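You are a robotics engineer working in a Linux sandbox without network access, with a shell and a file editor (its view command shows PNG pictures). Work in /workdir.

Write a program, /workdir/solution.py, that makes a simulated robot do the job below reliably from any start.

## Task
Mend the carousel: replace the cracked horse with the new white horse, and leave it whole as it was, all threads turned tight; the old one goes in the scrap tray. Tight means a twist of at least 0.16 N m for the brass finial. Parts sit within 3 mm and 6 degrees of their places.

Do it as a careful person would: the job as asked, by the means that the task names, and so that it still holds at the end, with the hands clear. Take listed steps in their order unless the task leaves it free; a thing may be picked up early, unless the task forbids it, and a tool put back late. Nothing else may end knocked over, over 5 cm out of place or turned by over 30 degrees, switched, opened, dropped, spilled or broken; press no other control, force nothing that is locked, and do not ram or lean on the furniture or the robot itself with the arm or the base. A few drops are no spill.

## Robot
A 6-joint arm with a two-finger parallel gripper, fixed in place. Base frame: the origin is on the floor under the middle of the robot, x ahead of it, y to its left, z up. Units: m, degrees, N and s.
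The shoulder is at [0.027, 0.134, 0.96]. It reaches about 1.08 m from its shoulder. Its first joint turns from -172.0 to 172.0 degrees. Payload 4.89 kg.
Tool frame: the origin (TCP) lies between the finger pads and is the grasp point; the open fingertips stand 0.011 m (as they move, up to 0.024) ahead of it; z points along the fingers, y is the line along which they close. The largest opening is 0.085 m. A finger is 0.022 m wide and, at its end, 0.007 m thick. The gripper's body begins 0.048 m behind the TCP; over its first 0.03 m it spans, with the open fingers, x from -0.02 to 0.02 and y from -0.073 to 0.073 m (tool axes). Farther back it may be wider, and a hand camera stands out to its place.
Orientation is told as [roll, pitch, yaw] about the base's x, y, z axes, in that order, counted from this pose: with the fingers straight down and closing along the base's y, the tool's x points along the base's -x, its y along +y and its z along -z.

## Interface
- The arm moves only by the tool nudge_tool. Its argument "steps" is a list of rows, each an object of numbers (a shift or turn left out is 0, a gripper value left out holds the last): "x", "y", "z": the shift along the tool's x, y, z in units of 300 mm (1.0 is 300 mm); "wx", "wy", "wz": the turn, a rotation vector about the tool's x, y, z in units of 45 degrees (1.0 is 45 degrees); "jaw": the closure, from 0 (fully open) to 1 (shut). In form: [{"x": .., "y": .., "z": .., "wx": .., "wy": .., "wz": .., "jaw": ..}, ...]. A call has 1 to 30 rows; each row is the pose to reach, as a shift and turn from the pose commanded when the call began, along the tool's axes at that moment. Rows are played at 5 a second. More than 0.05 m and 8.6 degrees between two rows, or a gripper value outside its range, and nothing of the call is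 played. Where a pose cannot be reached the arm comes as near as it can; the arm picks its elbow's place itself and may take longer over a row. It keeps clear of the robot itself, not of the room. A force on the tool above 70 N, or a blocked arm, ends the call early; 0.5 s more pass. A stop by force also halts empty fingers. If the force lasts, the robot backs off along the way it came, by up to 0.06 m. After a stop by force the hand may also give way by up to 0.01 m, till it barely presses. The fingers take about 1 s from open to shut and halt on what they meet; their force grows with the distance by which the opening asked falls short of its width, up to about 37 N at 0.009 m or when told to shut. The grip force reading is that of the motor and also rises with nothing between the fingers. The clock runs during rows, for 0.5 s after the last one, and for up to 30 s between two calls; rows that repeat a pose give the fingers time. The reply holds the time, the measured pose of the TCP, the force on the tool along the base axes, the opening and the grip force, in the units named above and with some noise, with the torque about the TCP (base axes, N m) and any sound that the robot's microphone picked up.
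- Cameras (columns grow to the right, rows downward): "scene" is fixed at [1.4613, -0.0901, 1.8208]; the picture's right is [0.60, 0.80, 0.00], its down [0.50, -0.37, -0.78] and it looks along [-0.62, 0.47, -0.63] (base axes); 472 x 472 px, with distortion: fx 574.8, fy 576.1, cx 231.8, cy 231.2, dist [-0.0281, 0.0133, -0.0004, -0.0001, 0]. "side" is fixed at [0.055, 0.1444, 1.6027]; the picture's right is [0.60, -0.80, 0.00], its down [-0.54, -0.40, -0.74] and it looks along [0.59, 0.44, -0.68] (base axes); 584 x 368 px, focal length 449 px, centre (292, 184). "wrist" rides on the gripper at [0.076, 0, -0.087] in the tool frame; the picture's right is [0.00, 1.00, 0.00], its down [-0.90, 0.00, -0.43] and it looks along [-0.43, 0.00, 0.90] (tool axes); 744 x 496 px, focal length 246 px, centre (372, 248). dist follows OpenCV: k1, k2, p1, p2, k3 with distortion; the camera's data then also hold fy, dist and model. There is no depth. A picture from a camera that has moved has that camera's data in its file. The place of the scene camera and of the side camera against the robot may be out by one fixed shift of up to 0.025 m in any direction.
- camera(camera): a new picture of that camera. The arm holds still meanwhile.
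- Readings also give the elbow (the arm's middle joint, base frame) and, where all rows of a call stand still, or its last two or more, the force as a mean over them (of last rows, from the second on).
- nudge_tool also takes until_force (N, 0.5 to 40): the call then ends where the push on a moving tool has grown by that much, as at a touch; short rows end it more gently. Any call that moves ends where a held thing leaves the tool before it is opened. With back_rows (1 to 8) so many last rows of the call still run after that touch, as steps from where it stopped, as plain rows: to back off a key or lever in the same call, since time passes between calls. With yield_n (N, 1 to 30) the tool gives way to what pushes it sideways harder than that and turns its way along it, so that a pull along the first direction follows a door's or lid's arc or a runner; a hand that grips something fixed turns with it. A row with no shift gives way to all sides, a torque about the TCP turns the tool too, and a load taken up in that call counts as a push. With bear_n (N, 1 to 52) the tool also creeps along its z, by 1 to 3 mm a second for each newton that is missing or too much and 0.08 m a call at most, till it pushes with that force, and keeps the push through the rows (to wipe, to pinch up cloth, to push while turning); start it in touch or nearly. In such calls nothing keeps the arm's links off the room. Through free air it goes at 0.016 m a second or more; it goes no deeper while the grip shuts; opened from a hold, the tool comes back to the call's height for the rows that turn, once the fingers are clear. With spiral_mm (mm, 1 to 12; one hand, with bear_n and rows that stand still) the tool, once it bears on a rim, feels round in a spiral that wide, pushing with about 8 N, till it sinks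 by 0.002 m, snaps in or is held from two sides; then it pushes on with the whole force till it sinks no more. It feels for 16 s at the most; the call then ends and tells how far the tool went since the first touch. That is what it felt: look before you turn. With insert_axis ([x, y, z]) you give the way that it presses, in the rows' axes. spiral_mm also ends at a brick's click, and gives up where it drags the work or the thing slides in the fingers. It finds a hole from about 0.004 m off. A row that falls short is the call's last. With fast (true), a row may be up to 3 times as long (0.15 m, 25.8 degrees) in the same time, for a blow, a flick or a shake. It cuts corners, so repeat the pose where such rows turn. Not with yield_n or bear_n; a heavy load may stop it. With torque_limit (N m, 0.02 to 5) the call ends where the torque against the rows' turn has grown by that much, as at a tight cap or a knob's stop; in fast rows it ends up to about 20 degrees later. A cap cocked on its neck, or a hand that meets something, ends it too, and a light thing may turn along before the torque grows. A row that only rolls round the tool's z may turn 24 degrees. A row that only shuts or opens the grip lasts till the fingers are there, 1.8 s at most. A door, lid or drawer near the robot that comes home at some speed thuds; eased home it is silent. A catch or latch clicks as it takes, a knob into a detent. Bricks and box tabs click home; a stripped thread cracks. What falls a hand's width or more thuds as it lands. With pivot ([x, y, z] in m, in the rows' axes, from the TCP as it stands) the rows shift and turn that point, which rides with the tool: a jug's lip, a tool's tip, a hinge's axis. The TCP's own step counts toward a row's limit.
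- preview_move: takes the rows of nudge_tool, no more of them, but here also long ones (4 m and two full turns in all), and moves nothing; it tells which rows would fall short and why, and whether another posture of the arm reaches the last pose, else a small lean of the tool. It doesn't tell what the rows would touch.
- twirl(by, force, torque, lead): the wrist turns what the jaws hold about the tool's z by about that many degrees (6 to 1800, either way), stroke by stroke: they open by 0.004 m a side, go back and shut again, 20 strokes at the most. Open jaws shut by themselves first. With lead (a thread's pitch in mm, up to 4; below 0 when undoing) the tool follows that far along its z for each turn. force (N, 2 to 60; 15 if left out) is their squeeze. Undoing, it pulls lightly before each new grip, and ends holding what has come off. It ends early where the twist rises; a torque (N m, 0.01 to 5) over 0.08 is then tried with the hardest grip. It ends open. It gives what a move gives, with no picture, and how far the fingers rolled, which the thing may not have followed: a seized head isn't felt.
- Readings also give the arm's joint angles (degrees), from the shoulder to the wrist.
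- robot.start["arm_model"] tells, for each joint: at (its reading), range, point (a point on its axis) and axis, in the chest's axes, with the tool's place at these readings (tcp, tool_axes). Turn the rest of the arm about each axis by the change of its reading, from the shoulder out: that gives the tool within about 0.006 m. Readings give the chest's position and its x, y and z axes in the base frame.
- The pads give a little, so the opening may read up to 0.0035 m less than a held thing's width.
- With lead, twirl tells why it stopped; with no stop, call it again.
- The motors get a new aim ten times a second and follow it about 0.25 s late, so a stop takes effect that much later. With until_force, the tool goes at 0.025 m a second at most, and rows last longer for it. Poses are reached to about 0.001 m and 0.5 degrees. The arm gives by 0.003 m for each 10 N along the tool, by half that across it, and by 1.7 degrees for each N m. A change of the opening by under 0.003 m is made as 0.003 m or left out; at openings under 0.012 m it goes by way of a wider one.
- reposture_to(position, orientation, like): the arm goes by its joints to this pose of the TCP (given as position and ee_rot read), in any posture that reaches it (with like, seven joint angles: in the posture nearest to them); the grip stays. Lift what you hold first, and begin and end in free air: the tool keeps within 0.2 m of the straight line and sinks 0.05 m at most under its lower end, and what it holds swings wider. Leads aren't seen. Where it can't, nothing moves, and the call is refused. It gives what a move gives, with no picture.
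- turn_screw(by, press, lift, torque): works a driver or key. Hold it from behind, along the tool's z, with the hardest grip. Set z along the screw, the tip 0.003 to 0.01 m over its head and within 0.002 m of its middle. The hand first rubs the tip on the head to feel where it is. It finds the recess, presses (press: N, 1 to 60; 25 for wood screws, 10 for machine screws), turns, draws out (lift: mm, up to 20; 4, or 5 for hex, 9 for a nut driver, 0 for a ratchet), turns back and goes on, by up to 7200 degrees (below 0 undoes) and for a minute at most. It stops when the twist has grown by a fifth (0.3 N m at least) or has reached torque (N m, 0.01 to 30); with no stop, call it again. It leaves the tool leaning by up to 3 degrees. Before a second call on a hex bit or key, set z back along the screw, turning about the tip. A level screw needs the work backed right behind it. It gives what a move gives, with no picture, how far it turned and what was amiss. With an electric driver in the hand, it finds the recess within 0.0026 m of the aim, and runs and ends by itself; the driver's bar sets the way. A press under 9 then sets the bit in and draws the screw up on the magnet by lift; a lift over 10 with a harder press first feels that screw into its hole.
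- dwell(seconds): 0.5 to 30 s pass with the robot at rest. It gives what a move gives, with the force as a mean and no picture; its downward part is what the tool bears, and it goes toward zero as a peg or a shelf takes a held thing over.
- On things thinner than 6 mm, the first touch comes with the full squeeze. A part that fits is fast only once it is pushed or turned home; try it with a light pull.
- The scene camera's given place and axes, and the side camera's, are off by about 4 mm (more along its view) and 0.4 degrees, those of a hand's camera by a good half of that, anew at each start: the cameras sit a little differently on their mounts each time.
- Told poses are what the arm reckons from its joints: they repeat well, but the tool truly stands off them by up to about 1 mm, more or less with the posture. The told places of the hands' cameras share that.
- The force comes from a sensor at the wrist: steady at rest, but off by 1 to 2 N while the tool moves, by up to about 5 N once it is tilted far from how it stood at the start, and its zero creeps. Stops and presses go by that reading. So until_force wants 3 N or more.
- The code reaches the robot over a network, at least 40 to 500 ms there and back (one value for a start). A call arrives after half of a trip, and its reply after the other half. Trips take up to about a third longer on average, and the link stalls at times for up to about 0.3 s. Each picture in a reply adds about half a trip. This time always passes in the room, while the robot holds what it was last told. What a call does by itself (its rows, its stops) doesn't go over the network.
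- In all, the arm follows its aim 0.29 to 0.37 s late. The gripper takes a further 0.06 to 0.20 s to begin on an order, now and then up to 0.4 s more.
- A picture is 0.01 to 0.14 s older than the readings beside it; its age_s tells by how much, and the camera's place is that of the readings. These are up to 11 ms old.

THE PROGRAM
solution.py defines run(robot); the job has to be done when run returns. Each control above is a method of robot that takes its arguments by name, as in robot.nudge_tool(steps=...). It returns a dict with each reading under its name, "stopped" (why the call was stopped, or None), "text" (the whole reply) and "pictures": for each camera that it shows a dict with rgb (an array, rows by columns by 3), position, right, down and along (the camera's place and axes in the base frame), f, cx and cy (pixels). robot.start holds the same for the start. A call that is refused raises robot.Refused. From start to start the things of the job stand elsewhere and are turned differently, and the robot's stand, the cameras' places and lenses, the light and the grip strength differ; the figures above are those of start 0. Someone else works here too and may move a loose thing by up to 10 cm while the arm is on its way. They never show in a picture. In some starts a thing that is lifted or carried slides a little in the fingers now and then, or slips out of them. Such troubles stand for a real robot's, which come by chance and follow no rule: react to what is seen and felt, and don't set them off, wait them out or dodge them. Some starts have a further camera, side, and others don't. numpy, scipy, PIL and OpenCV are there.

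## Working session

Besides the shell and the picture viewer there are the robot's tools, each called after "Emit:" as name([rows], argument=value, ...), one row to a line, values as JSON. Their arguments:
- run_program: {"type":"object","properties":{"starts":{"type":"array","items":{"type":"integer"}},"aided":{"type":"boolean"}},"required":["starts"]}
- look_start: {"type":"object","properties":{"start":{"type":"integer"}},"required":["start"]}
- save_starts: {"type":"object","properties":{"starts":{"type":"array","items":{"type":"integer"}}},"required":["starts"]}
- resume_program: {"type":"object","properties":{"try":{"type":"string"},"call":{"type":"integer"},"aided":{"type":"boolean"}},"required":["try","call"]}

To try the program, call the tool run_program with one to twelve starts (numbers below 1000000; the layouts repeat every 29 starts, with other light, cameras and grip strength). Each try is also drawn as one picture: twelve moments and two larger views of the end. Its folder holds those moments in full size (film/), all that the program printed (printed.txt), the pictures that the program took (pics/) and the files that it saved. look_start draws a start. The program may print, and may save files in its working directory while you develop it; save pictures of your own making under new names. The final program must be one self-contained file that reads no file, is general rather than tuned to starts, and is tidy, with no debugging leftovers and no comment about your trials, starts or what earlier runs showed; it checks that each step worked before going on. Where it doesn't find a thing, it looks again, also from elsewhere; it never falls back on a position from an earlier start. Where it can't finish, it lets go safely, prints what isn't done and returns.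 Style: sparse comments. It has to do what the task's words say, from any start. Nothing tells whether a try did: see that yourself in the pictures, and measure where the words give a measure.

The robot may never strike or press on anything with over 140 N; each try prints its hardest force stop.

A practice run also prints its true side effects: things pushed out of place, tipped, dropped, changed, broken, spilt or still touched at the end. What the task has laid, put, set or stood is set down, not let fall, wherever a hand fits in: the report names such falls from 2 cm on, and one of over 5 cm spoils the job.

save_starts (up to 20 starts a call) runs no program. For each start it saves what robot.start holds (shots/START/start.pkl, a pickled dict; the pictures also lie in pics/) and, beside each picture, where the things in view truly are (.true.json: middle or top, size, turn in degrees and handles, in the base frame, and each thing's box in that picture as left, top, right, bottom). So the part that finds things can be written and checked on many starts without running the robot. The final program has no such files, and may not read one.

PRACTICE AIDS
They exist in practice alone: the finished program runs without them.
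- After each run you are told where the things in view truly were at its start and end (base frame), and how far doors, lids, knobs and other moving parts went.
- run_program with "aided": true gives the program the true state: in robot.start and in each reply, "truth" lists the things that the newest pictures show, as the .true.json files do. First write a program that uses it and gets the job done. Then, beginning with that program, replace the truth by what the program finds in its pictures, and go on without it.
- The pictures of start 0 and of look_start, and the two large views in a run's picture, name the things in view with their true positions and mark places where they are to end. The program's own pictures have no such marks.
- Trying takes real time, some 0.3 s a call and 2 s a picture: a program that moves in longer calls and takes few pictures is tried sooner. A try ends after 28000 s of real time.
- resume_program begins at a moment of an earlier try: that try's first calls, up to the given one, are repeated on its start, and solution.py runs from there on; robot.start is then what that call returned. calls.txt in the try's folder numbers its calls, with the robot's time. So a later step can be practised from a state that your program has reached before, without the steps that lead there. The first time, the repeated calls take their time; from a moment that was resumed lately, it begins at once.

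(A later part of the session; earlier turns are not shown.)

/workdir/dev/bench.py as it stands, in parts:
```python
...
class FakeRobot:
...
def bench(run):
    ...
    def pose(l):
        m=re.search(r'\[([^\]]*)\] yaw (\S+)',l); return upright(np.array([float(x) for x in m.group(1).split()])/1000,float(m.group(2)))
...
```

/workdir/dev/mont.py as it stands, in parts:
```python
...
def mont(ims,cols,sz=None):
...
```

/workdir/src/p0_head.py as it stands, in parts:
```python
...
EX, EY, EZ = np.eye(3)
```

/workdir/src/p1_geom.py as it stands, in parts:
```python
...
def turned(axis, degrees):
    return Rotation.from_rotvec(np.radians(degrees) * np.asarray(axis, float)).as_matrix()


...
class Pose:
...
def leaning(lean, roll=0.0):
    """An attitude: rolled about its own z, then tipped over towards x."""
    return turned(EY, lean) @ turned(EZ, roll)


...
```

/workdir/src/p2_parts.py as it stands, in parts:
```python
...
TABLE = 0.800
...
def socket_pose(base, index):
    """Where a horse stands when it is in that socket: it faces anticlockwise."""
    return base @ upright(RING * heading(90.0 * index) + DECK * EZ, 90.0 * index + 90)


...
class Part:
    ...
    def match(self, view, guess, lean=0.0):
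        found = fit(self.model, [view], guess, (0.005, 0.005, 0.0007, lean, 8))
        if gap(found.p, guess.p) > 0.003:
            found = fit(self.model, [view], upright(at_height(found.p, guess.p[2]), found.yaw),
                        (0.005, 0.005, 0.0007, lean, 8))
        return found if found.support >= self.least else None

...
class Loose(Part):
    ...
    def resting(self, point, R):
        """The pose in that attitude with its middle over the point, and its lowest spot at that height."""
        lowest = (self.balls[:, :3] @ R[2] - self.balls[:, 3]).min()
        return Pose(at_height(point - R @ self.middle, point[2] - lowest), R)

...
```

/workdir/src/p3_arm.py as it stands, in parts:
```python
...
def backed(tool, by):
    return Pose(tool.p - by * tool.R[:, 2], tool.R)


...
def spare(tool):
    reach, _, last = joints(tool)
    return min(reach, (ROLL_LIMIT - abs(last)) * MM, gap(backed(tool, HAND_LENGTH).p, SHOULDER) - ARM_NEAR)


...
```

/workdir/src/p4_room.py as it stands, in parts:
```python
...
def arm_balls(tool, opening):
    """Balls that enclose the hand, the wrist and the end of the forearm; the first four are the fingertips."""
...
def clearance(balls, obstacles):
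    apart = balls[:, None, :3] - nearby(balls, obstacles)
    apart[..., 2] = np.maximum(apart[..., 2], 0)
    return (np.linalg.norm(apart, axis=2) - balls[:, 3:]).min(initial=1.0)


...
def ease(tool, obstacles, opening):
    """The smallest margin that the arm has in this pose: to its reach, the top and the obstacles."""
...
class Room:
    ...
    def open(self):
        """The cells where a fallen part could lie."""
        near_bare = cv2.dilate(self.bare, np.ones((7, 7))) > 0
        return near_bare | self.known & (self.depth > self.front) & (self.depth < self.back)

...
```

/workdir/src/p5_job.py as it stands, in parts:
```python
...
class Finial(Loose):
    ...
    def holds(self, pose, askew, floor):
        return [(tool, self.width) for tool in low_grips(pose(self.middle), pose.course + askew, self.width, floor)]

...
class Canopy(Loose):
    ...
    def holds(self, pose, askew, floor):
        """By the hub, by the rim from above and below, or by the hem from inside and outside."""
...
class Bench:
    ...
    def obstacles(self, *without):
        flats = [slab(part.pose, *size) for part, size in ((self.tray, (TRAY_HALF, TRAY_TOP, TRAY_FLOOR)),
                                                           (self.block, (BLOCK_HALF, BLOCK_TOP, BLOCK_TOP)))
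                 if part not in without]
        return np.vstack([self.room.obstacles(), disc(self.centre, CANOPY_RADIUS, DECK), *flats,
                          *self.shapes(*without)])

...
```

Emit:
run_program(starts=[10,12,16,17,18,19,20,23], aided=true)

```text
start 10: the program ran to its end; ended at 505 s after 225 calls; force stops 0; side effects: none; picture: runs/022_start10/film.png
truly, at the start (base frame, m): carousel base middle [0.475, 0.674, 0.899], turned 20.0 degrees; white horse middle [0.649, 0.604, 0.855], turned -34.0 degrees; white horse middle [0.522, 0.692, 0.891], turned 110.0 degrees; white horse middle [0.457, 0.72, 0.891], turned -160.0 degrees; white horse middle [0.428, 0.656, 0.891], turned -70.0 degrees; striped canopy middle [0.475, 0.674, 0.961], turned 20.0 degrees; brass finial middle [0.475, 0.674, 1.004], turned 20.0 degrees; cracked horse middle [0.493, 0.627, 0.891], turned 20.0 degrees; scrap tray top [0.255, 0.665, 0.804], turned 0.0 degrees
truly, at the end (base frame, m): carousel base middle [0.475, 0.674, 0.899], turned 20.0 degrees; white horse middle [0.493, 0.627, 0.891], turned 19.0 degrees; white horse middle [0.521, 0.692, 0.891], turned 110.0 degrees; white horse middle [0.457, 0.72, 0.891], turned -160.0 degrees; white horse middle [0.428, 0.656, 0.891], turned -70.0 degrees; striped canopy middle [0.476, 0.673, 0.961], turned 20.0 degrees; brass finial middle [0.374, 0.936, 0.809], turned -18.0 degrees; cracked horse middle [0.229, 0.656, 0.811], turned -59.0 degrees; scrap tray top [0.235, 0.662, 0.804], turned 8.0 degrees; scrap tray middle [0.235, 0.662, 0.817], turned 8.0 degrees; wooden block middle [0.648, 0.605, 0.808], turned -34.0 degrees
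truly, parts that move: top wrapping sideboard drawer slides from 0 (shut) to 308 (open) mm: 0 at the start, 0 to 0 on the way, 0 at the end; middle wrapping sideboard drawer slides from 0 (shut) to 308 (open) mm: 0 at the start, 0 to 0 on the way, 0 at the end
                                                                                                                                                                                                                                                                                                                                                                                                                                                                                                                                                                                                                                                                                                                                                                                                                                                                                                                                                                                                                                                                                                                                                                                                                                                                                                                                                                                                                                                                                                                                                                                                                                                                                                                                                                                                                                                                                                                                                                                                                                                                                                                                                                                                                          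                                                                                                                                                                                                                                                                                                                                                                        .

start 12: the program ran to its end; ended at 1539 s after 615 calls; force stops 0; side effects: carousel finial on the floor; picture: runs/022_start12/film.png
truly, at the start (base frame, m): carousel base middle [0.475, 0.643, 0.899], turned 13.0 degrees; white horse middle [0.677, 0.521, 0.855], turned 18.0 degrees; white horse middle [0.523, 0.655, 0.891], turned 103.0 degrees; white horse middle [0.426, 0.631, 0.891], turned -77.0 degrees; striped canopy middle [0.475, 0.643, 0.961], turned 13.0 degrees; brass finial middle [0.475, 0.643, 1.004], turned 13.0 degrees; cracked horse middle [0.487, 0.595, 0.891], turned 13.0 degrees; scrap tray top [0.255, 0.565, 0.804], turned 0.0 degrees; scrap tray middle [0.255, 0.565, 0.817], turned 0.0 degrees
truly, at the end (base frame, m): carousel base middle [0.475, 0.643, 0.899], turned 13.0 degrees; white horse middle [0.487, 0.595, 0.891], turned 12.0 degrees; white horse middle [0.523, 0.655, 0.891], turned 103.0 degrees; striped canopy middle [0.475, 0.643, 0.961], turned 13.0 degrees; brass finial middle [0.318, 0.19, 0.015], turned 142.0 degrees; cracked horse middle [0.251, 0.558, 0.811], turned -27.0 degrees; scrap tray top [0.255, 0.564, 0.804], turned 0.0 degrees; scrap tray middle [0.255, 0.564, 0.817], turned 0.0 degrees
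truly, parts that move: top wrapping sideboard drawer slides from 0 (shut) to 308 (open) mm: 0 at the start, 0 to 0 on the way, 0 at the end; middle wrapping sideboard drawer slides from 0 (shut) to 308 (open) mm: 0 at the start, 0 to 0 on the way, 0 at the end
                                                                                                                                                                                                                                                                                                                                                                                                                                                                                                                                                                                                                                                                                                                                                                                                                                                                                                                                                                                                                                                                                                                                                                                                                                                                                                                                                                                                                                                                                                                                                                                                                                                                                                                                                                                                                                                                                                                                                                                                                                                                                                                                                                                                                          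                                                                                                                                                                                                                                                                                                                                                                        .

start 16: the program ran to its end; ended at 1186 s after 497 calls; force stops 0; side effects: none; picture: runs/022_start16/film.png
truly, at the start (base frame, m): carousel base middle [0.617, 0.605, 0.899], turned 4.0 degrees; white horse middle [0.813, 0.544, 0.855], turned -10.0 degrees; white horse middle [0.667, 0.609, 0.891], turned 94.0 degrees; white horse middle [0.613, 0.655, 0.891], turned -176.0 degrees; white horse middle [0.567, 0.601, 0.891], turned -86.0 degrees; striped canopy middle [0.617, 0.605, 0.961], turned 4.0 degrees; brass finial middle [0.617, 0.605, 1.004], turned 4.0 degrees; cracked horse middle [0.621, 0.555, 0.891], turned 4.0 degrees; scrap tray top [0.405, 0.615, 0.804], turned 0.0 degrees
truly, at the end (base frame, m): carousel base middle [0.617, 0.605, 0.899], turned 4.0 degrees; white horse middle [0.621, 0.555, 0.891], turned 3.0 degrees; white horse middle [0.667, 0.609, 0.891], turned 94.0 degrees; white horse middle [0.613, 0.655, 0.891], turned -176.0 degrees; white horse middle [0.567, 0.601, 0.891], turned -86.0 degrees; striped canopy middle [0.617, 0.604, 0.961], turned 4.0 degrees; brass finial middle [0.348, 0.859, 0.815], turned 75.0 degrees; cracked horse middle [0.398, 0.621, 0.811], turned -133.0 degrees; scrap tray top [0.405, 0.615, 0.804], turned 0.0 degrees; scrap tray middle [0.405, 0.615, 0.817], turned 0.0 degrees
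truly, parts that move: top wrapping sideboard drawer slides from 0 (shut) to 308 (open) mm: 0 at the start, 0 to 0 on the way, 0 at the end; middle wrapping sideboard drawer slides from 0 (shut) to 308 (open) mm: 0 at the start, 0 to 0 on the way, 0 at the end
                                                                                                                                                                                                                                                                                                                                                                                                                                                                                                                                                                                                                                                                                                                                                                                                                                                                                                                                                                                                                                                                                                                                                                                                                                                                                                                                                                                                                                                                                                                                                                                                                                                                                                                                                                                                                                                                                                                                                                                                                                                                                                                                                                                                                          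                                                                                                                                                                                                                                                                                                                                                                        .

start 17: the program ran to its end; ended at 1387 s after 580 calls; force stops 0; side effects: carousel finial on the floor; picture: runs/022_start17/film.png
truly, at the start (base frame, m): carousel base middle [0.462, 0.596, 0.899], turned -19.0 degrees; white horse middle [0.704, 0.581, 0.855], turned -3.0 degrees; white horse middle [0.509, 0.581, 0.891], turned 71.0 degrees; white horse middle [0.478, 0.644, 0.891], turned 161.0 degrees; white horse middle [0.414, 0.612, 0.891], turned -109.0 degrees; striped canopy middle [0.462, 0.596, 0.961], turned -19.0 degrees; brass finial middle [0.462, 0.596, 1.004], turned -19.0 degrees; cracked horse middle [0.446, 0.549, 0.891], turned -19.0 degrees; scrap tray top [0.255, 0.615, 0.804], turned 0.0 degrees; scrap tray middle [0.255, 0.615, 0.817], turned 0.0 degrees
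truly, at the end (base frame, m): carousel base middle [0.462, 0.596, 0.899], turned -19.0 degrees; white horse middle [0.446, 0.549, 0.891], turned -20.0 degrees; white horse middle [0.509, 0.581, 0.891], turned 71.0 degrees; white horse middle [0.478, 0.644, 0.891], turned 161.0 degrees; white horse middle [0.414, 0.612, 0.891], turned -109.0 degrees; striped canopy middle [0.462, 0.597, 0.961], turned -19.0 degrees; brass finial middle [0.714, 0.368, 0.015], turned 13.0 degrees; cracked horse middle [0.252, 0.609, 0.811], turned -37.0 degrees; scrap tray top [0.255, 0.615, 0.804], turned 0.0 degrees; scrap tray middle [0.255, 0.615, 0.817], turned 0.0 degrees
truly, parts that move: top wrapping sideboard drawer slides from 0 (shut) to 308 (open) mm: 0 at the start, 0 to 0 on the way, 0 at the end; middle wrapping sideboard drawer slides from 0 (shut) to 308 (open) mm: 0 at the start, 0 to 0 on the way, 0 at the end
                                                                                                                                                                                                                                                                                                                                                                                                                                                                                                                                                                                                                                                                                                                                                                                                                                                                                                                                                                                                                                                                                                                                                                                                                                                                                                                                                                                                                                                                                                                          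                                                                                                                                                                                                                                                                                                                                                                                                                                                                                                                                                                                                                                                                                                                                                                                                                                                                                                                                                                                                                                                                        .

start 18: the program ran to its end; ended at 757 s after 319 calls; force stops 2, the hardest at 70 N; side effects: none; picture: runs/022_start18/film.png
truly, at the start (base frame, m): carousel base middle [0.458, 0.594, 0.899], turned 5.0 degrees; white horse middle [0.645, 0.502, 0.855], turned -30.0 degrees; white horse middle [0.508, 0.6, 0.891], turned 95.0 degrees; white horse middle [0.452, 0.644, 0.891], turned -175.0 degrees; white horse middle [0.408, 0.588, 0.891], turned -85.0 degrees; striped canopy middle [0.458, 0.594, 0.961], turned 5.0 degrees; brass finial middle [0.458, 0.594, 1.004], turned 5.0 degrees; cracked horse middle [0.464, 0.544, 0.891], turned 5.0 degrees; scrap tray top [0.255, 0.565, 0.804], turned 0.0 degrees
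truly, at the end (base frame, m): carousel base middle [0.458, 0.595, 0.899], turned 5.0 degrees; white horse middle [0.464, 0.545, 0.891], turned 5.0 degrees; white horse middle [0.508, 0.6, 0.891], turned 95.0 degrees; white horse middle [0.452, 0.644, 0.891], turned -175.0 degrees; striped canopy middle [0.458, 0.595, 0.961], turned 8.0 degrees; brass finial middle [0.403, 0.484, 0.815], turned 114.0 degrees; cracked horse middle [0.249, 0.559, 0.811], turned -34.0 degrees; scrap tray top [0.255, 0.565, 0.804], turned 0.0 degrees; scrap tray middle [0.255, 0.565, 0.817], turned 0.0 degrees; wooden block middle [0.644, 0.503, 0.808], turned -30.0 degrees
truly, parts that move: top wrapping sideboard drawer slides from 0 (shut) to 308 (open) mm: 0 at the start, 0 to 0 on the way, 0 at the end; middle wrapping sideboard drawer slides from 0 (shut) to 308 (open) mm: 0 at the start, 0 to 0 on the way, 0 at the end
                                                                                                                                                                                                                                                                                                                                                                                                                                                                                                                                                                                                                                                                                                                                                                                                                                                                                                                                                                                                                                                                                                                                                                                                                                                                                                                                                                                                                                                                                                                                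                                                                                                                                                                                                                                                                                                                                                                                                                                                                                                                                                                                                                                                                                                                                                                                                                                                                                                                                                                                                                                                                  .

start 19: the program ran to its end; ended at 499 s after 220 calls; force stops 0; side effects: none; picture: runs/022_start19/film.png
truly, at the start (base frame, m): carousel base middle [0.622, 0.593, 0.899], turned -30.0 degrees; white horse middle [0.858, 0.477, 0.855], turned -5.0 degrees; white horse middle [0.666, 0.569, 0.891], turned 60.0 degrees; white horse middle [0.646, 0.637, 0.891], turned 150.0 degrees; white horse middle [0.578, 0.617, 0.891], turned -120.0 degrees; striped canopy middle [0.622, 0.593, 0.961], turned -30.0 degrees; brass finial middle [0.622, 0.593, 1.004], turned -30.0 degrees; cracked horse middle [0.598, 0.549, 0.891], turned -30.0 degrees; scrap tray top [0.405, 0.515, 0.804], turned 0.0 degrees; scrap tray middle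 [0.405, 0.515, 0.817], turned 0.0 degrees; tissue box middle [0.148, 0.579, 0.836], turned 18.0 degrees
truly, at the end (base frame, m): carousel base middle [0.622, 0.593, 0.899], turned -30.0 degrees; white horse middle [0.598, 0.549, 0.891], turned -31.0 degrees; white horse middle [0.666, 0.569, 0.891], turned 60.0 degrees; white horse middle [0.646, 0.637, 0.891], turned 150.0 degrees; white horse middle [0.578, 0.617, 0.891], turned -120.0 degrees; striped canopy middle [0.623, 0.593, 0.961], turned -30.0 degrees; brass finial middle [0.757, 0.569, 0.809], turned 122.0 degrees; cracked horse middle [0.402, 0.506, 0.811], turned -30.0 degrees; scrap tray top [0.405, 0.514, 0.804], turned 0.0 degrees; scrap tray middle [0.405, 0.514, 0.817], turned 0.0 degrees
truly, parts that move: top wrapping sideboard drawer slides from 0 (shut) to 308 (open) mm: 0 at the start, 0 to 0 on the way, 0 at the end; middle wrapping sideboard drawer slides from 0 (shut) to 308 (open) mm: 0 at the start, 0 to 0 on the way, 0 at the end
                                                                                                                                                                                                                                                                                                                                                                                                                                                                                                                                                                                                                                                                                                                                                                                                                                                                                                                                                                                                                                                                                                                                                                                                                                                                                                                                                                                                                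                                                                                                                                                                                                                                                                                                                                                                                                                                                                                                                                                                                                                                                                                                                                                                                                                                                                                                                                                                                                                                                                                                                                                                                  .

start 20: the program ran to its end; ended at 571 s after 239 calls; force stops 0; side effects: none; picture: runs/022_start20/film.png
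truly, at the start (base frame, m): carousel base middle [0.395, 0.759, 0.899], turned 7.0 degrees; white horse middle [0.612, 0.623, 0.855], turned 0.0 degrees; white horse middle [0.445, 0.766, 0.891], turned 97.0 degrees; white horse middle [0.346, 0.752, 0.891], turned -83.0 degrees; striped canopy middle [0.395, 0.759, 0.961], turned 7.0 degrees; brass finial middle [0.395, 0.759, 1.004], turned 7.0 degrees; cracked horse middle [0.402, 0.71, 0.891], turned 7.0 degrees; scrap tray top [0.205, 0.665, 0.804], turned 0.0 degrees
truly, at the end (base frame, m): carousel base middle [0.395, 0.759, 0.899], turned 7.0 degrees; white horse middle [0.403, 0.709, 0.891], turned 7.0 degrees; white horse middle [0.444, 0.766, 0.891], turned 97.0 degrees; white horse middle [0.346, 0.752, 0.891], turned -83.0 degrees; striped canopy middle [0.396, 0.759, 0.961], turned 7.0 degrees; brass finial middle [0.583, 0.575, 0.809], turned -154.0 degrees; cracked horse middle [0.199, 0.67, 0.811], turned -153.0 degrees; scrap tray top [0.205, 0.665, 0.804], turned 0.0 degrees; scrap tray middle [0.205, 0.665, 0.817], turned 0.0 degrees; wooden block middle [0.611, 0.624, 0.808], turned -1.0 degrees
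truly, parts that move: top wrapping sideboard drawer slides from 0 (shut) to 308 (open) mm: 0 at the start, 0 to 0 on the way, 0 at the end; middle wrapping sideboard drawer slides from 0 (shut) to 308 (open) mm: 0 at the start, 0 to 0 on the way, 0 at the end; right wrapping sideboard door turns from 0 (shut) to 108 (open) degrees: 0 at the start, 0 to 0 on the way, 0 at the end
                                                                                                                                                                                                                                                                                                                                                                                                                                                                                                                                                                                                                                                                                                                                                                                                                                                                                                                                                                                                                                                                                                                                                                                                                                                                                                                                                                                                                                                                                                                                                                                                                                                                                                                                                                                                                                                                                                                                                                                                                                                                                                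                                                                                                                                                                                                                                                                                                                                                                                                                                                                                                  .

start 23: the program ran to its end; ended at 576 s after 239 calls; force stops 0; side effects: none; picture: runs/022_start23/film.png
truly, at the start (base frame, m): carousel base middle [0.561, 0.657, 0.899], turned -5.0 degrees; white horse middle [0.697, 0.507, 0.855], turned -10.0 degrees; white horse middle [0.61, 0.654, 0.891], turned 85.0 degrees; white horse middle [0.511, 0.661, 0.891], turned -95.0 degrees; striped canopy middle [0.561, 0.657, 0.961], turned -5.0 degrees; brass finial middle [0.561, 0.657, 1.004], turned -5.0 degrees; cracked horse middle [0.557, 0.607, 0.891], turned -5.0 degrees; scrap tray top [0.355, 0.565, 0.804], turned 0.0 degrees
truly, at the end (base frame, m): carousel base middle [0.56, 0.657, 0.899], turned -5.0 degrees; white horse middle [0.557, 0.607, 0.891], turned -6.0 degrees; white horse middle [0.61, 0.654, 0.891], turned 85.0 degrees; striped canopy middle [0.561, 0.657, 0.961], turned -6.0 degrees; brass finial middle [0.663, 0.58, 0.809], turned 12.0 degrees; cracked horse middle [0.351, 0.557, 0.811], turned -23.0 degrees; scrap tray top [0.355, 0.564, 0.804], turned 0.0 degrees; scrap tray middle [0.355, 0.564, 0.817], turned 0.0 degrees; wooden block middle [0.696, 0.507, 0.808], turned -10.0 degrees
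truly, parts that move: top wrapping sideboard drawer slides from 0 (shut) to 308 (open) mm: 0 at the start, 0 to 0 on the way, 0 at the end; middle wrapping sideboard drawer slides from 0 (shut) to 308 (open) mm: 0 at the start, 0 to 0 on the way, 0 at the end
                                                                                                                                                                                                                                                                                                                                                                                                                                                                                                                                                                                                                                                                                                                                                                                                                                                                                                                                                                                                                                                                                                                                                                                                                                                                                                                                                                                                                                                                                                                                                                                                                                                                                                                                                                                                                                                                                                                                                                                                                                                                                                                                                                                                                          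                                                                                                                                                                                                                                                                                                                                                                        .
```

```bash
cd /workdir && cat > dev/st.py <<'E'
import sys,re,glob
def story(run,maxn=22,skip=()):
    out=[]; miss=0
    for i,l in enumerate(open(f'/workdir/runs/{run}/printed.txt'),1):
        l=l.rstrip(); s=None
        m=re.match(r"SIGHTINGS (.*?) \['(v\d+)'.*?near \[(.*?)\] (?:([\d.]+) \[(.*?)\] lean (\d+) course (-?\d+))?.*?(?:TRUE \[(.*?)\] yaw \S+ tilt (\d+).*)?$",l)
        if m:
            if m[1] in skip: continue
            f=lambda t:','.join(x.strip('.') for x in t.split()) if t else ''
            tr=','.join(str(round(float(x)*1000)) for x in m[8].split(',')) if m[8] else ''
            if not m[4] or float(m[4])<0.35:
                miss+=1
                if miss>1: continue
            else: miss=0
            s=f'see {m[1]} {m[2]} near {f(m[3])}: {m[4]} {f(m[5])} l{m[6]} c{m[7]} T {tr} l{m[9]}'
        elif l.startswith('LAY'):
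            m=re.match(r'LAY (.*?) \[(.*?)\].*lean (\S+).*course (\S+)',l)
            if m[1] in skip: continue
            s=f'lay {m[1]} {",".join(str(round(float(x))) for x in m[2].split())} l{float(m[3]):.0f} c{m[4]}'
        elif l.startswith('INJECT'): s=l[:130]
        elif l.startswith('Could') and 'injected' not in l: s=l.replace('; the commanded pose is now the measured one','')[:130]; miss=0
        elif re.match(r'Traceback|\w*Error|Not done|The carousel is|.*leant|.*hardest',l): s=l[:200]
        if s: out.append(f'{i}: {s}')
    print('==',run); print('\n'.join(out if len(out)<=maxn else out[:maxn-1]+['...',out[-1]]))
if __name__=='__main__':
    import os
    for d in sorted(glob.glob(f'/workdir/runs/{sys.argv[1]}')+glob.glob(f'/workdir/runs/{sys.argv[1]}_start*'),key=lambda s:int(s.split('start')[1])):
        story(os.path.basename(d),int(sys.argv[2]) if len(sys.argv)>2 else 22,sys.argv[3:])
E
python3 dev/st.py 022 13 'cracked horse' canopy
```

```text
== 022_start10
73: lay finial 290,804,800 l0 c0
74: INJECT finial row 8 of 27 remove_finial.lay.carry.go [0.3977, 0.7277, 0.985] 1
92: see finial v09 near 398,728,810: 0.52 368,929,816 l58 c-98 T 374,936,809 l121
99: see finial v12 near 369,937,810: 0.68 375,937,807 l121 c12 T 374,936,809 l121
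100: Could not stand the finial up: the finial lies where the fingers cannot get at it.
137: see finial v21 near 367,935,810: 0.76 375,937,808 l121 c13 T 374,936,809 l121
138: Could not stand the finial up: the finial lies where the fingers cannot get at it.
244: see finial v42 near 367,935,810: 0.72 375,937,807 l122 c15 T 374,936,809 l121
245: Could not screw the finial tight: the finial lies where the fingers cannot get at it.
255: see finial v45 near 367,935,810: 0.76 375,937,807 l121 c14 T 374,936,809 l121
256: Could not screw the finial tight: the finial lies where the fingers cannot get at it.
266: see finial v48 near 367,935,810: 0.74 375,937,807 l122 c15 T 374,936,809 l121
...
294: Not done: screw the finial tight.
== 022_start12
76: lay finial 395,533,800 l0 c0
77: INJECT finial row 3 of 28 remove_finial.lay.carry.go [0.4613, 0.6251, 1.0308] 1
95: see finial v09 near 461,625,810: None  lNone cNone T 318,190,15 l0
150: Could not stand the finial up: the finial is not found.
190: see finial v41 near 461,625,810: 0.30 425,631,854 l151 c150 T 318,190,15 l0
259: Could not stand the finial up: the finial is not found.
368: see finial v92 near 461,625,810: 0.14 426,626,853 l159 c-159 T 318,190,15 l0
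423: Could not screw the finial tight: the finial is not found.
438: see finial v119 near 461,625,810: 0.15 424,631,854 l139 c143 T 318,190,15 l0
507: Could not screw the finial tight: the finial is not found.
522: see finial v152 near 461,625,810: 0.14 426,626,854 l159 c-166 T 318,190,15 l0
598: Could not screw the finial tight: the finial is not found.
...
764: Not done: screw the finial tight.
== 022_start16
74: lay finial 432,765,800 l0 c0
75: INJECT finial row 6 of 30 remove_finial.lay.carry.go [0.5602, 0.6537, 0.9905] 0
93: see finial v09 near 560,653,810: None  lNone cNone T 348,859,815 l0
128: Could not stand the finial up: the finial is not found.
166: see finial v33 near 560,653,810: 0.22 605,655,853 l74 c-173 T 348,859,815 l0
215: Could not stand the finial up: the finial is not found.
319: see finial v75 near 560,653,810: 0.18 561,599,855 l172 c-159 T 348,859,815 l0
326: see finial v78 near 457,787,810: 0.58 349,858,815 l9 c-28 T 348,859,815 l0
335: see finial v82 near 497,567,810: 0.23 567,604,848 l119 c76 T 348,859,815 l0
369: Could not screw the finial tight: the finial is not found.
379: see finial v99 near 560,653,810: 0.28 570,602,848 l123 c-28 T 348,859,815 l0
400: see finial v108 near 457,787,810: 0.43 349,858,815 l13 c-36 T 348,859,815 l0
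...
604: Not done: screw the finial tight.
== 022_start17
69: lay finial 516,756,800 l0 c0
70: INJECT finial row 7 of 29 remove_finial.lay.carry.go [0.4777, 0.6446, 1.0083] 1
88: see finial v09 near 478,645,810: None  lNone cNone T 714,368,15 l0
132: Could not stand the finial up: the finial is not found.
172: see finial v36 near 478,645,810: 0.16 416,610,854 l158 c-66 T 714,368,15 l0
217: Could not stand the finial up: the finial is not found.
421: see finial v94 near 478,645,810: None  lNone cNone T 714,368,15 l0
466: Could not screw the finial tight: the finial is not found.
476: see finial v115 near 478,645,810: None  lNone cNone T 714,368,15 l0
520: Could not screw the finial tight: the finial is not found.
530: see finial v136 near 478,645,810: None  lNone cNone T 714,368,15 l0
574: Could not screw the finial tight: the finial is not found.
...
717: Not done: screw the finial tight.
== 022_start18
80: lay finial 483,754,800 l0 c0
81: INJECT finial row 2 of 29 remove_finial.lay.carry.go [0.4609, 0.615, 1.0317] 1
99: see finial v09 near 461,615,810: 0.00 519,691,817 l35 c178 T 523,691,815 l0
120: see finial v18 near 617,559,810: 0.61 524,690,815 l10 c-77 T 523,691,815 l0
127: see finial v21 near 523,691,810: 0.64 523,692,816 l6 c102 T 523,691,815 l0
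130: Could not stand the finial up: the arm fell short.
140: see finial v24 near 523,691,810: 0.62 523,691,816 l5 c134 T 523,691,815 l0
141: Could not stand the finial up: the finial lies where the fingers cannot get at it.
178: see finial v33 near 524,691,810: 0.74 523,691,815 l2 c-149 T 523,691,815 l0
185: Could not stand the finial up: stopped in row 4: the held thing left the tool.
190: lay finial 483,739,800 l0 c-90
191: INJECT finial row 11 of 19 retrieve_finial.stand.lay.carry.go [0.4901, 0.7321, 0.876] 0
...
406: Not done: screw the finial tight.
== 022_start19
70: lay finial 752,498,800 l0 c0
71: INJECT finial row 12 of 29 remove_finial.lay.carry.go [0.6876, 0.5455, 0.9854] 1
88: see finial v09 near 687,545,810: 0.78 804,543,812 l89 c-125 T 804,543,813 l90
89: Could not stand the finial up: the finial lies where the fingers cannot get at it.
126: see finial v18 near 810,551,810: 0.51 811,554,809 l127 c62 T 804,543,813 l90
127: Could not stand the finial up: the finial lies where the fingers cannot get at it.
228: see finial v39 near 808,548,810: 0.54 808,547,819 l28 c-112 T 804,543,813 l90
237: lay finial 482,662,800 l0 c-105
238: INJECT finial row 9 of 27 screw_on.take_finial.stand.lay.carry.go [0.6671, 0.5955, 1.031] 1
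250: see finial v43 near 669,599,810: 0.76 757,568,807 l128 c35 T 757,569,809 l123
251: Could not screw the finial tight: the finial lies where the fingers cannot get at it.
261: see finial v46 near 751,564,810: 0.59 757,569,808 l128 c35 T 757,569,809 l123
...
289: Not done: screw the finial tight.
== 022_start20
76: lay finial 705,619,800 l0 c0
77: INJECT finial row 3 of 30 remove_finial.lay.carry.go [0.443, 0.7372, 1.0318] 1
95: see finial v10 near 443,737,810: 0.42 592,570,812 l88 c114 T 593,570,813 l90
102: see finial v13 near 596,562,810: 0.83 592,570,812 l92 c115 T 593,570,813 l90
103: Could not stand the finial up: the finial lies where the fingers cannot get at it.
143: see finial v22 near 596,562,810: 0.83 592,570,812 l92 c115 T 593,570,813 l90
144: Could not stand the finial up: the finial lies where the fingers cannot get at it.
251: see finial v43 near 596,562,810: 0.77 592,570,812 l93 c115 T 593,570,813 l90
258: lay finial 705,624,817 l123 c-90
259: INJECT finial row 2 of 29 screw_on.take_finial.stand.lay.carry.go [0.615, 0.5659, 0.8548] 0
271: see finial v47 near 613,570,810: 0.65 583,575,807 l124 c125 T 583,575,809 l123
272: Could not screw the finial tight: the finial lies where the fingers cannot get at it.
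...
310: Not done: screw the finial tight.
== 022_start23
76: lay finial 810,487,800 l0 c0
77: INJECT finial row 1 of 30 remove_finial.lay.carry.go [0.5846, 0.6402, 1.0309] 0
102: lay finial 810,487,800 l0 c0
103: INJECT finial row 13 of 30 remove_finial.lay.carry.go [0.6812, 0.575, 1.009] 1
120: see finial v12 near 681,575,810: 0.70 662,580,808 l126 c80 T 663,580,809 l123
121: Could not stand the finial up: the finial lies where the fingers cannot get at it.
160: see finial v21 near 661,572,810: 0.66 662,580,807 l125 c79 T 663,580,809 l123
161: Could not stand the finial up: the finial lies where the fingers cannot get at it.
263: see finial v42 near 661,573,810: 0.79 662,580,807 l125 c81 T 663,580,809 l123
264: Could not screw the finial tight: the finial lies where the fingers cannot get at it.
274: see finial v45 near 661,572,810: 0.78 662,580,807 l126 c82 T 663,580,809 l123
275: Could not screw the finial tight: the finial lies where the fingers cannot get at it.
...
313: Not done: screw the finial tight.
```

```bash
cd /workdir && sed -n '127,130p;178,215p' runs/022_start18/printed.txt | cut -c1-250 | grep -v "^LOOK"; grep -n "70 N\|above 70\|passed its limit\|hardest" runs/022_start18/printed.txt | cut -c1-260
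```

```text
SIGHTINGS finial ['v21', 'v22', 'v23'] near [523. 691. 810.] 0.64 [523. 692. 816.] lean 6 course 102 | 0.60 [523. 692. 816.] lean 6 course 99  TRUE [0.523, 0.691, 0.815] yaw -162.0 tilt 0 z [0.8, 0.83]
  #105 244.7 retrieve_finial.stand.pick_up.travel.go [0.5237, 0.69, 0.8639] [-0.2, -0.9, -102.7] F[-0.6, -1.0, 17.0] T0.02 w0.0396 g0 q6 150  
  #106 246.0 retrieve_finial.stand.pick_up.grip.settle.go [0.5237, 0.69, 0.8625] [0.0, -1.4, -102.2] F[-0.8, -4.6, 45.4] T0.02 w0.0396 g0 q6 149  
Could not stand the finial up: the arm fell short.
SIGHTINGS finial ['v33', 'v34', 'v35'] near [524. 691. 810.] 0.74 [523. 691. 815.] lean 2 course -149 | 0.74 [523. 691. 815.] lean 1 course -140  TRUE [0.523, 0.691, 0.815] yaw -162.0 tilt 0 z [0.8, 0.83]
  #143 351.9 retrieve_finial.stand.pick_up.travel.go [0.5236, 0.6907, 0.8557] [-0.1, 0.1, 5.7] F[0.2, -0.2, 0.5] T0.03 w0.0389 g0 q6 41  
  #144 353.0 retrieve_finial.stand.pick_up.grip.settle.go [0.5234, 0.691, 0.8468] [-0.1, 0.1, 5.7] F[0.5, -0.3, 0.3] T0.02 w0.0389 g0 q6 41  
  #145 354.2 retrieve_finial.stand.pick_up.grip.settle.go [0.5234, 0.6909, 0.8458] [-0.1, 0.1, 5.7] F[0.3, 0.0, 0.3] T0.03 w0.0389 g0 q6 41  
  #146 355.9 retrieve_finial.stand.pick_up.grip.touch [0.5232, 0.6906, 0.8262] [-0.1, 0.1, 5.7] F[0.3, -0.1, 0.5] T0.03 w0.0389 g0 q6 41  
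  #147 357.3 retrieve_finial.stand.pick_up.grip.jaws [0.5232, 0.6906, 0.8264] [-0.1, 0.1, 5.7] F[0.3, -0.24, 0.8] T0.03 w0.0248 g32 q6 41  
  #148 359.0 retrieve_finial.stand.pick_up.go [0.5231, 0.6906, 0.8386] [-0.1, 0.1, 5.7] F[0.2, -0.1, 0.2] T0.02 w0.0132 g32 q6 41 stopped in row 4: the held thing left the tool 
Could not stand the finial up: stopped in row 4: the held thing left the tool; the commanded pose is now the measured one.
  #149 361.6 recover.feel [0.5231, 0.6906, 0.8386] [-0.1, 0.1, 5.7] F[0.21, -0.26, -0.48] T0.02 w0.0132 g32 q6 41  
  #150 363.2 recover.go [0.5232, 0.6907, 0.8585] [-0.1, 0.1, 5.7] F[0.2, -0.6, -0.7] T0.00 w0.0132 g32 q6 41  
HAND finial [522.1 690.4 824. ] yaw 88.0 lean 2.3 sup 0.85 moved [-1.3 -0.2 -8.3]  TRUE [0.524, 0.691, 0.835] yaw -159.0 tilt 0 z [0.82, 0.85]
LAY finial [482.8 739.2 800. ] yaw -179.8 lean 0.0 sup -1.00 course -90
INJECT finial row 11 of 19 retrieve_finial.stand.lay.carry.go [0.4901, 0.7321, 0.876] 0
  #153 371.4 retrieve_finial.stand.lay.carry.go [0.4899, 0.7317, 0.8752] [-0.3, 1.8, 80.8] F[0.32, -0.23, 0.1] T0.02 w0.0000 g22 q6 -30 injected: the held thing left the tool 
Could not stand the finial up: injected: the held thing left the tool.
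  #154 374.0 recover.feel [0.4899, 0.7317, 0.8752] [-0.3, 1.8, 80.8] F[0.31, -0.23, 0.1] T0.02 w0.0000 g23 q6 -30  
  #155 375.6 recover.go [0.4898, 0.732, 0.8957] [-0.3, 1.8, 80.8] F[0.7, -0.5, 0.0] T0.00 w0.0000 g23 q6 -30  
  #157 379.6 retrieve_finial.stand.locate.close_ups.travel.go [0.4925, 0.7113, 0.9187] [-0.2, -9.8, 99.2] F[-0.6, -0.1, 0.6] T0.01 w0.0449 g0 q6 -52  
  #159 384.6 retrieve_finial.stand.locate.close_ups.travel.go [0.4752, 0.7181, 0.9181] [0.2, -9.8, 39.6] F[0.1, 0.3, 0.6] T0.03 w0.0449 g0 q6 11  
  #161 389.6 retrieve_finial.stand.locate.close_ups.travel.go [0.4721, 0.7368, 0.9185] [-0.2, -10.2, -20.5] F[-0.1, 0.5, 0.8] T0.02 w0.0449 g0 q6 75  
SIGHTINGS finial ['v38', 'v39', 'v40'] near [490. 730. 810.] 0.57 [490. 693. 807.] lean 126 course -101 | 0.56 [490. 693. 807.] lean 125 course -101  TRUE [0.49, 0.693, 0.809] yaw 77.0 tilt 123 z [0.79, 0.828]
  #163 412.3 retrieve_finial.stand.pick_up.travel.go [0.4919, 0.7006, 0.8576] [0.1, 0.0, -101.4] F[0.2, -0.2, 0.4] T0.04 w0.0396 g0 q6 150  
  #164 413.4 retrieve_finial.stand.pick_up.grip.settle.go [0.492, 0.7006, 0.848] [0.1, 0.1, -101.4] F[0.0, -0.4, 0.5] T0.03 w0.0396 g0 q6 150  
  #165 415.4 retrieve_finial.stand.pick_up.grip.touch [0.4922, 0.7005, 0.8276] [0.1, 0.1, -101.4] F[0.3, -0.6, 0.8] T0.04 w0.0396 g0 q6 150  
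  #166 416.9 retrieve_finial.stand.pick_up.grip.jaws [0.4923, 0.7005, 0.8278] [0.1, 0.1, -101.4] F[0.34, -0.57, 0.82] T0.03 w0.0257 g32 q6 150  
  #167 418.5 retrieve_finial.stand.pick_up.go [0.4917, 0.7006, 0.84] [0.1, 0.1, -101.4] F[-0.1, -0.4, -1.1] T0.01 w0.0257 g32 q6 150  
LAY finial [238.8 756.5 817.2] yaw 90.4 lean 123.0 sup -1.00 course -30
  #168 426.7 retrieve_finial.stand.lay.carry.go [0.2418, 0.754, 0.8545] [0.1, -2.2, -30.3] F[-0.1, -0.5, -0.5] T0.01 w0.0251 g32 q6 98  
HAND finial [238.5 756.  842.5] yaw 90.5 lean 123.4 sup -1.00 moved [0. 0. 0.]  TRUE [0.249, 0.749, 0.836] yaw 148.0 tilt 120 z [0.818, 0.855]
  #170 428.1 retrieve_finial.stand.lay.go [0.2422, 0.7542, 0.8431] [0.2, -2.7, -29.9] F[0.1, -0.2, 0.2] T0.03 w0.0251 g32 q6 97  
  #171 430.9 retrieve_finial.stand.lay.touch [0.2423, 0.7544, 0.8278] [0.2, -2.7, -29.9] F[0.1, -0.2, 1.3] T0.03 w0.0251 g32 q6 97 stopped in row 11: TOUCH 
  #172 432.3 retrieve_finial.stand.lay.release.jaws [0.2423, 0.7544, 0.8278] [0.2, -2.7, -29.9] F[0.16, -0.07, 0.7] T0.04 w0.0413 g0 q6 97  
358:  #281 667.8 screw_on.take_finial.sight.travel.go [0.4037, 0.4847, 0.8627] [0.0, -0.2, 54.7] F[-0.7, -1.7, -0.1] T0.03 w0.0459 g0 q6 -13 stopped in row 22: the force on the tool passed its limit at 70 N (the readings are from after the stop) ['stops so far
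359:Could not screw the finial tight: stopped in row 22: the force on the tool passed its limit at 70 N (the readings are from after the stop); the commanded pose is now the measured one.
360:  #282 670.5 recover.feel [0.404, 0.4847, 0.8631] [0.0, 0.0, 54.7] F[-0.58, -0.76, 0.76] T0.02 w0.0459 g0 q6 -13  ['stops so far: 1, the hardest at 70 N']
361:  #283 671.4 recover.jaws [0.404, 0.4847, 0.8631] [0.0, 0.0, 54.7] F[-0.59, -0.76, 0.75] T0.01 w0.0459 g0 q6 -13  ['stops so far: 1, the hardest at 70 N']
362:  #284 672.9 recover.go [0.4036, 0.4844, 0.883] [0.0, 0.1, 54.7] F[0.0, 0.0, -0.5] T0.00 w0.0459 g0 q6 -13  ['stops so far: 1, the hardest at 70 N']
363:  #285 674.4 screw_on.take_finial.stand.locate.close_ups.travel.go [0.3921, 0.4689, 0.9184] [0.0, -10.0, 54.7] F[0.1, -0.2, -0.2] T0.01 w0.0459 g0 q6 -14  ['stops so far: 1, the hardest at 70 N']
365:  #287 679.0 screw_on.take_finial.stand.locate.close_ups.travel.go [0.3498, 0.4703, 0.9049] [0.0, -29.7, 14.7] F[-0.4, 0.8, 0.8] T-0.02 w0.0459 g0 q6 34  ['stops so far: 1, the hardest at 70 N']
367:  #289 685.2 screw_on.take_finial.stand.locate.close_ups.travel.go [0.4118, 0.4665, 0.9185] [0.1, -10.1, 114.5] F[0.0, -0.3, 0.0] T0.02 w0.0459 g0 q6 -79  ['stops so far: 1, the hardest at 70 N']
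370:  #291 694.3 screw_on.take_finial.sight.travel.go [0.4039, 0.4833, 0.862] [-0.1, 0.1, 54.6] F[-1.7, -3.7, 2.8] T0.04 w0.0459 g0 q6 -13 stopped in row 22: the force on the tool passed its limit at 70 N (the readings are from after the stop) ['stops so far: 
371:Could not screw the finial tight: stopped in row 22: the force on the tool passed its limit at 70 N (the readings are from after the stop); the commanded pose is now the measured one.
372:  #292 696.9 recover.feel [0.4034, 0.4831, 0.8624] [-0.1, 0.4, 54.6] F[-0.28, -1.6, 1.31] T0.01 w0.0459 g0 q6 -13  ['stops so far: 2, the hardest at 70 N']
373:  #293 697.8 recover.jaws [0.4034, 0.4831, 0.8624] [-0.1, 0.4, 54.6] F[-0.29, -1.6, 1.24] T0.01 w0.0459 g0 q6 -13  ['stops so far: 2, the hardest at 70 N']
374:  #294 699.4 recover.go [0.4036, 0.4836, 0.8826] [-0.2, 0.6, 54.6] F[0.3, -0.2, 0.1] T0.00 w0.0459 g0 q6 -13  ['stops so far: 2, the hardest at 70 N']
375:  #295 700.9 screw_on.take_finial.stand.locate.close_ups.travel.go [0.3924, 0.4688, 0.9185] [0.0, -10.0, 54.6] F[0.4, -0.2, -0.3] T0.02 w0.0459 g0 q6 -14  ['stops so far: 2, the hardest at 70 N']
377:  #297 705.5 screw_on.take_finial.stand.locate.close_ups.travel.go [0.3504, 0.47, 0.9053] [0.3, -29.8, 14.6] F[-0.2, 1.2, 0.8] T-0.04 w0.0459 g0 q6 33  ['stops so far: 2, the hardest at 70 N']
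379:  #299 711.6 screw_on.take_finial.stand.locate.close_ups.travel.go [0.4115, 0.4666, 0.9187] [0.0, -10.1, 114.4] F[-0.2, -0.9, 0.3] T0.02 w0.0459 g0 q6 -79  ['stops so far: 2, the hardest at 70 N']
382:  #301 720.3 screw_on.take_finial.sight.travel.go [0.405, 0.4853, 0.8606] [0.2, -1.4, 54.7] F[0.3, -1.1, 11.8] T0.02 w0.0459 g0 q6 -13  ['stops so far: 2, the hardest at 70 N']
385:  #303 721.7 screw_on.take_finial.grip.settle.go [0.4056, 0.4863, 0.8594] [0.1, -2.5, 54.7] F[1.8, 3.0, 38.7] T0.01 w0.0459 g0 q6 -13  ['stops so far: 2, the hardest at 70 N']
387:  #304 724.4 recover.feel [0.4056, 0.4862, 0.8594] [0.1, -2.5, 54.7] F[1.83, 3.11, 38.38] T0.01 w0.0459 g0 q6 -13  ['stops so far: 2, the hardest at 70 N']
388:  #305 725.3 recover.jaws [0.4056, 0.4862, 0.8594] [0.1, -2.5, 54.7] F[1.81, 3.1, 38.37] T0.02 w0.0459 g0 q6 -13  ['stops so far: 2, the hardest at 70 N']
389:  #306 726.8 recover.go [0.4026, 0.483, 0.8622] [0.1, 0.2, 54.5] F[-1.1, -5.2, 4.2] T-0.06 w0.0459 g0 q6 -13  ['stops so far: 2, the hardest at 70 N']
390:  #307 728.3 screw_on.take_finial.stand.locate.close_ups.travel.go [0.3927, 0.4696, 0.9177] [-0.2, -8.8, 55.0] F[0.0, -0.3, -0.4] T0.02 w0.0459 g0 q6 -14  ['stops so far: 2, the hardest at 70 N']
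392:  #309 732.9 screw_on.take_finial.stand.locate.close_ups.travel.go [0.3501, 0.4705, 0.9052] [-0.4, -30.0, 14.8] F[0.2, 0.7, 1.3] T0.01 w0.0459 g0 q6 34  ['stops so far: 2, the hardest at 70 N']
394:  #311 739.1 screw_on.take_finial.stand.locate.close_ups.travel.go [0.4111, 0.4669, 0.9185] [0.2, -9.9, 114.6] F[-0.1, -0.6, 0.2] T0.03 w0.0459 g0 q6 -79  ['stops so far: 2, the hardest at 70 N']
397:  #313 748.0 screw_on.take_finial.sight.travel.go [0.4044, 0.4843, 0.8604] [0.1, -1.3, 54.7] F[0.2, -0.9, 11.8] T0.06 w0.0459 g0 q6 -13  ['stops so far: 2, the hardest at 70 N']
400:  #315 749.4 screw_on.take_finial.grip.settle.go [0.4058, 0.4864, 0.8589] [0.2, -2.9, 54.7] F[0.4, -0.7, 37.2] T0.04 w0.0459 g0 q6 -13  ['stops so far: 2, the hardest at 70 N']
402:  #316 752.1 recover.feel [0.4057, 0.4865, 0.8589] [0.2, -2.9, 54.7] F[0.33, -0.55, 36.93] T0.03 w0.0459 g0 q6 -13  ['stops so far: 2, the hardest at 70 N']
403:  #317 753.0 recover.jaws [0.4057, 0.4865, 0.8589] [0.2, -2.9, 54.7] F[0.27, -0.53, 36.92] T0.01 w0.0459 g0 q6 -13  ['stops so far: 2, the hardest at 70 N']
404:  #318 754.6 recover.go [0.4025, 0.4833, 0.8624] [0.1, 0.4, 54.5] F[-1.8, -5.3, 3.9] T-0.05 w0.0459 g0 q6 -13  ['stops so far: 2, the hardest at 70 N']
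405:  #319 757.1 finish.travel.go [0.3936, 0.5001, 1.1691] [0.4, 1.2, 76.3] F[-0.1, -0.1, 0.1] T0.01 w0.0459 g0 q6 -33  ['stops so far: 2, the hardest at 70 N']
```

```bash
cd /workdir && cat > dev/hard.py <<'E'
from dev.bench import *
def state(run,late):
    j=bench(run)
    if late:
        j.socket=0; j.old.pose=Pose(j.tray.pose.p+0.01*EZ,leaning(90,90)); j.new.pose=socket_pose(j.base.pose,0)
    return j
def fin(j,x,y,lean,course):
    j.finial.pose=j.finial.resting(np.array([x/1000,y/1000,TABLE]),turned(EZ,course)@leaning(lean))
    p=j.finial.pose; p.p[:2]+=np.array([x,y])/1000-p(0.015*EZ)[:2]; return p
CASES=[('022_start10',375,937,121,12),('022_start19',804,543,90,-125),('022_start19',757,569,123,35),('022_start20',583,575,123,125),('022_start23',662,580,123,80),('022_start18',523,691,0,0)]
if __name__=='__main__':
  ims=[]
  for run,*c in CASES:
    j=state(run,True); p=fin(j,*c); ob=j.obstacles(j.finial); best=[]
    for askew in j.finial.askews:
        for k,(tool,span) in enumerate(j.finial.holds(p,askew,j.floor)):
            b=arm_balls(tool,span+0.014); cl=[clearance(b[i:i+1],ob) for i in range(len(b))]
            best.append((round(1000*min(ease(backed(tool,by),ob,span+0.014) for by in (0,0.03))),askew,k,'spare %.0f'%(1000*spare(tool)),'table %.0f'%(1000*((b[4:,2]-b[4:,3]).min()-TABLE)),'ball',int(np.argmin(cl)),round(1000*min(cl))))
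    print(run,c); [print('   ',b) for b in sorted(best,reverse=True)[:3]]
    im=np.full((330,450,3),255,np.uint8); T=lambda q:(int((q[0]-0.05)*500),int((1.03-q[1])*500))
    for q in ob[np.argsort(ob[:,2])]:
        h=min((q[2]-TABLE)/0.27,1); cv2.circle(im,T(q),2,(int(255*(1-h)),100,int(255*h)),-1)
    cv2.circle(im,T(p.p),6,(0,0,0),2); ims.append(im)
  cv2.imwrite('dev/m1.png',mont(ims,3))
E
python3 -m dev.hard
```

```text
022_start10 [375, 937, 121, 12]
    (-26, 25, 9, 'spare 14', 'table 16', 'ball', 6, -26)
    (-30, 25, 7, 'spare 28', 'table 17', 'ball', 9, -30)
    (-31, 90, 8, 'spare 5', 'table 17', 'ball', 11, -30)
022_start19 [804, 543, 90, -125]
    (16, 55, 0, 'spare 21', 'table 16', 'ball', 8, 17)
    (12, 25, 2, 'spare 74', 'table 17', 'ball', 5, 12)
    (9, 55, 1, 'spare 26', 'table 14', 'ball', 8, 9)
022_start19 [757, 569, 123, 35]
    (6, 55, 9, 'spare 52', 'table 16', 'ball', 11, 6)
    (5, 55, 7, 'spare 101', 'table 17', 'ball', 9, 5)
    (4, 90, 9, 'spare 21', 'table 16', 'ball', 11, 4)
022_start20 [583, 575, 123, 125]
    (1, 55, 6, 'spare 25', 'table 18', 'ball', 0, 1)
    (1, 55, 5, 'spare 131', 'table 18', 'ball', 3, 1)
    (1, -25, 9, 'spare 59', 'table 16', 'ball', 3, 1)
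022_start23 [662, 580, 123, 80]
    (9, 25, 9, 'spare 68', 'table 16', 'ball', 14, 9)
    (8, 55, 7, 'spare 56', 'table 17', 'ball', 7, 8)
    (7, 55, 9, 'spare 63', 'table 16', 'ball', 4, 7)
022_start18 [523, 691, 0, 0]
    (-6, 90, 5, 'spare 31', 'table 15', 'ball', 6, -6)
    (-10, 25, 5, 'spare 10', 'table 15', 'ball', 11, -10)
    (-10, -55, 8, 'spare 46', 'table 17', 'ball', 9, -10)
```

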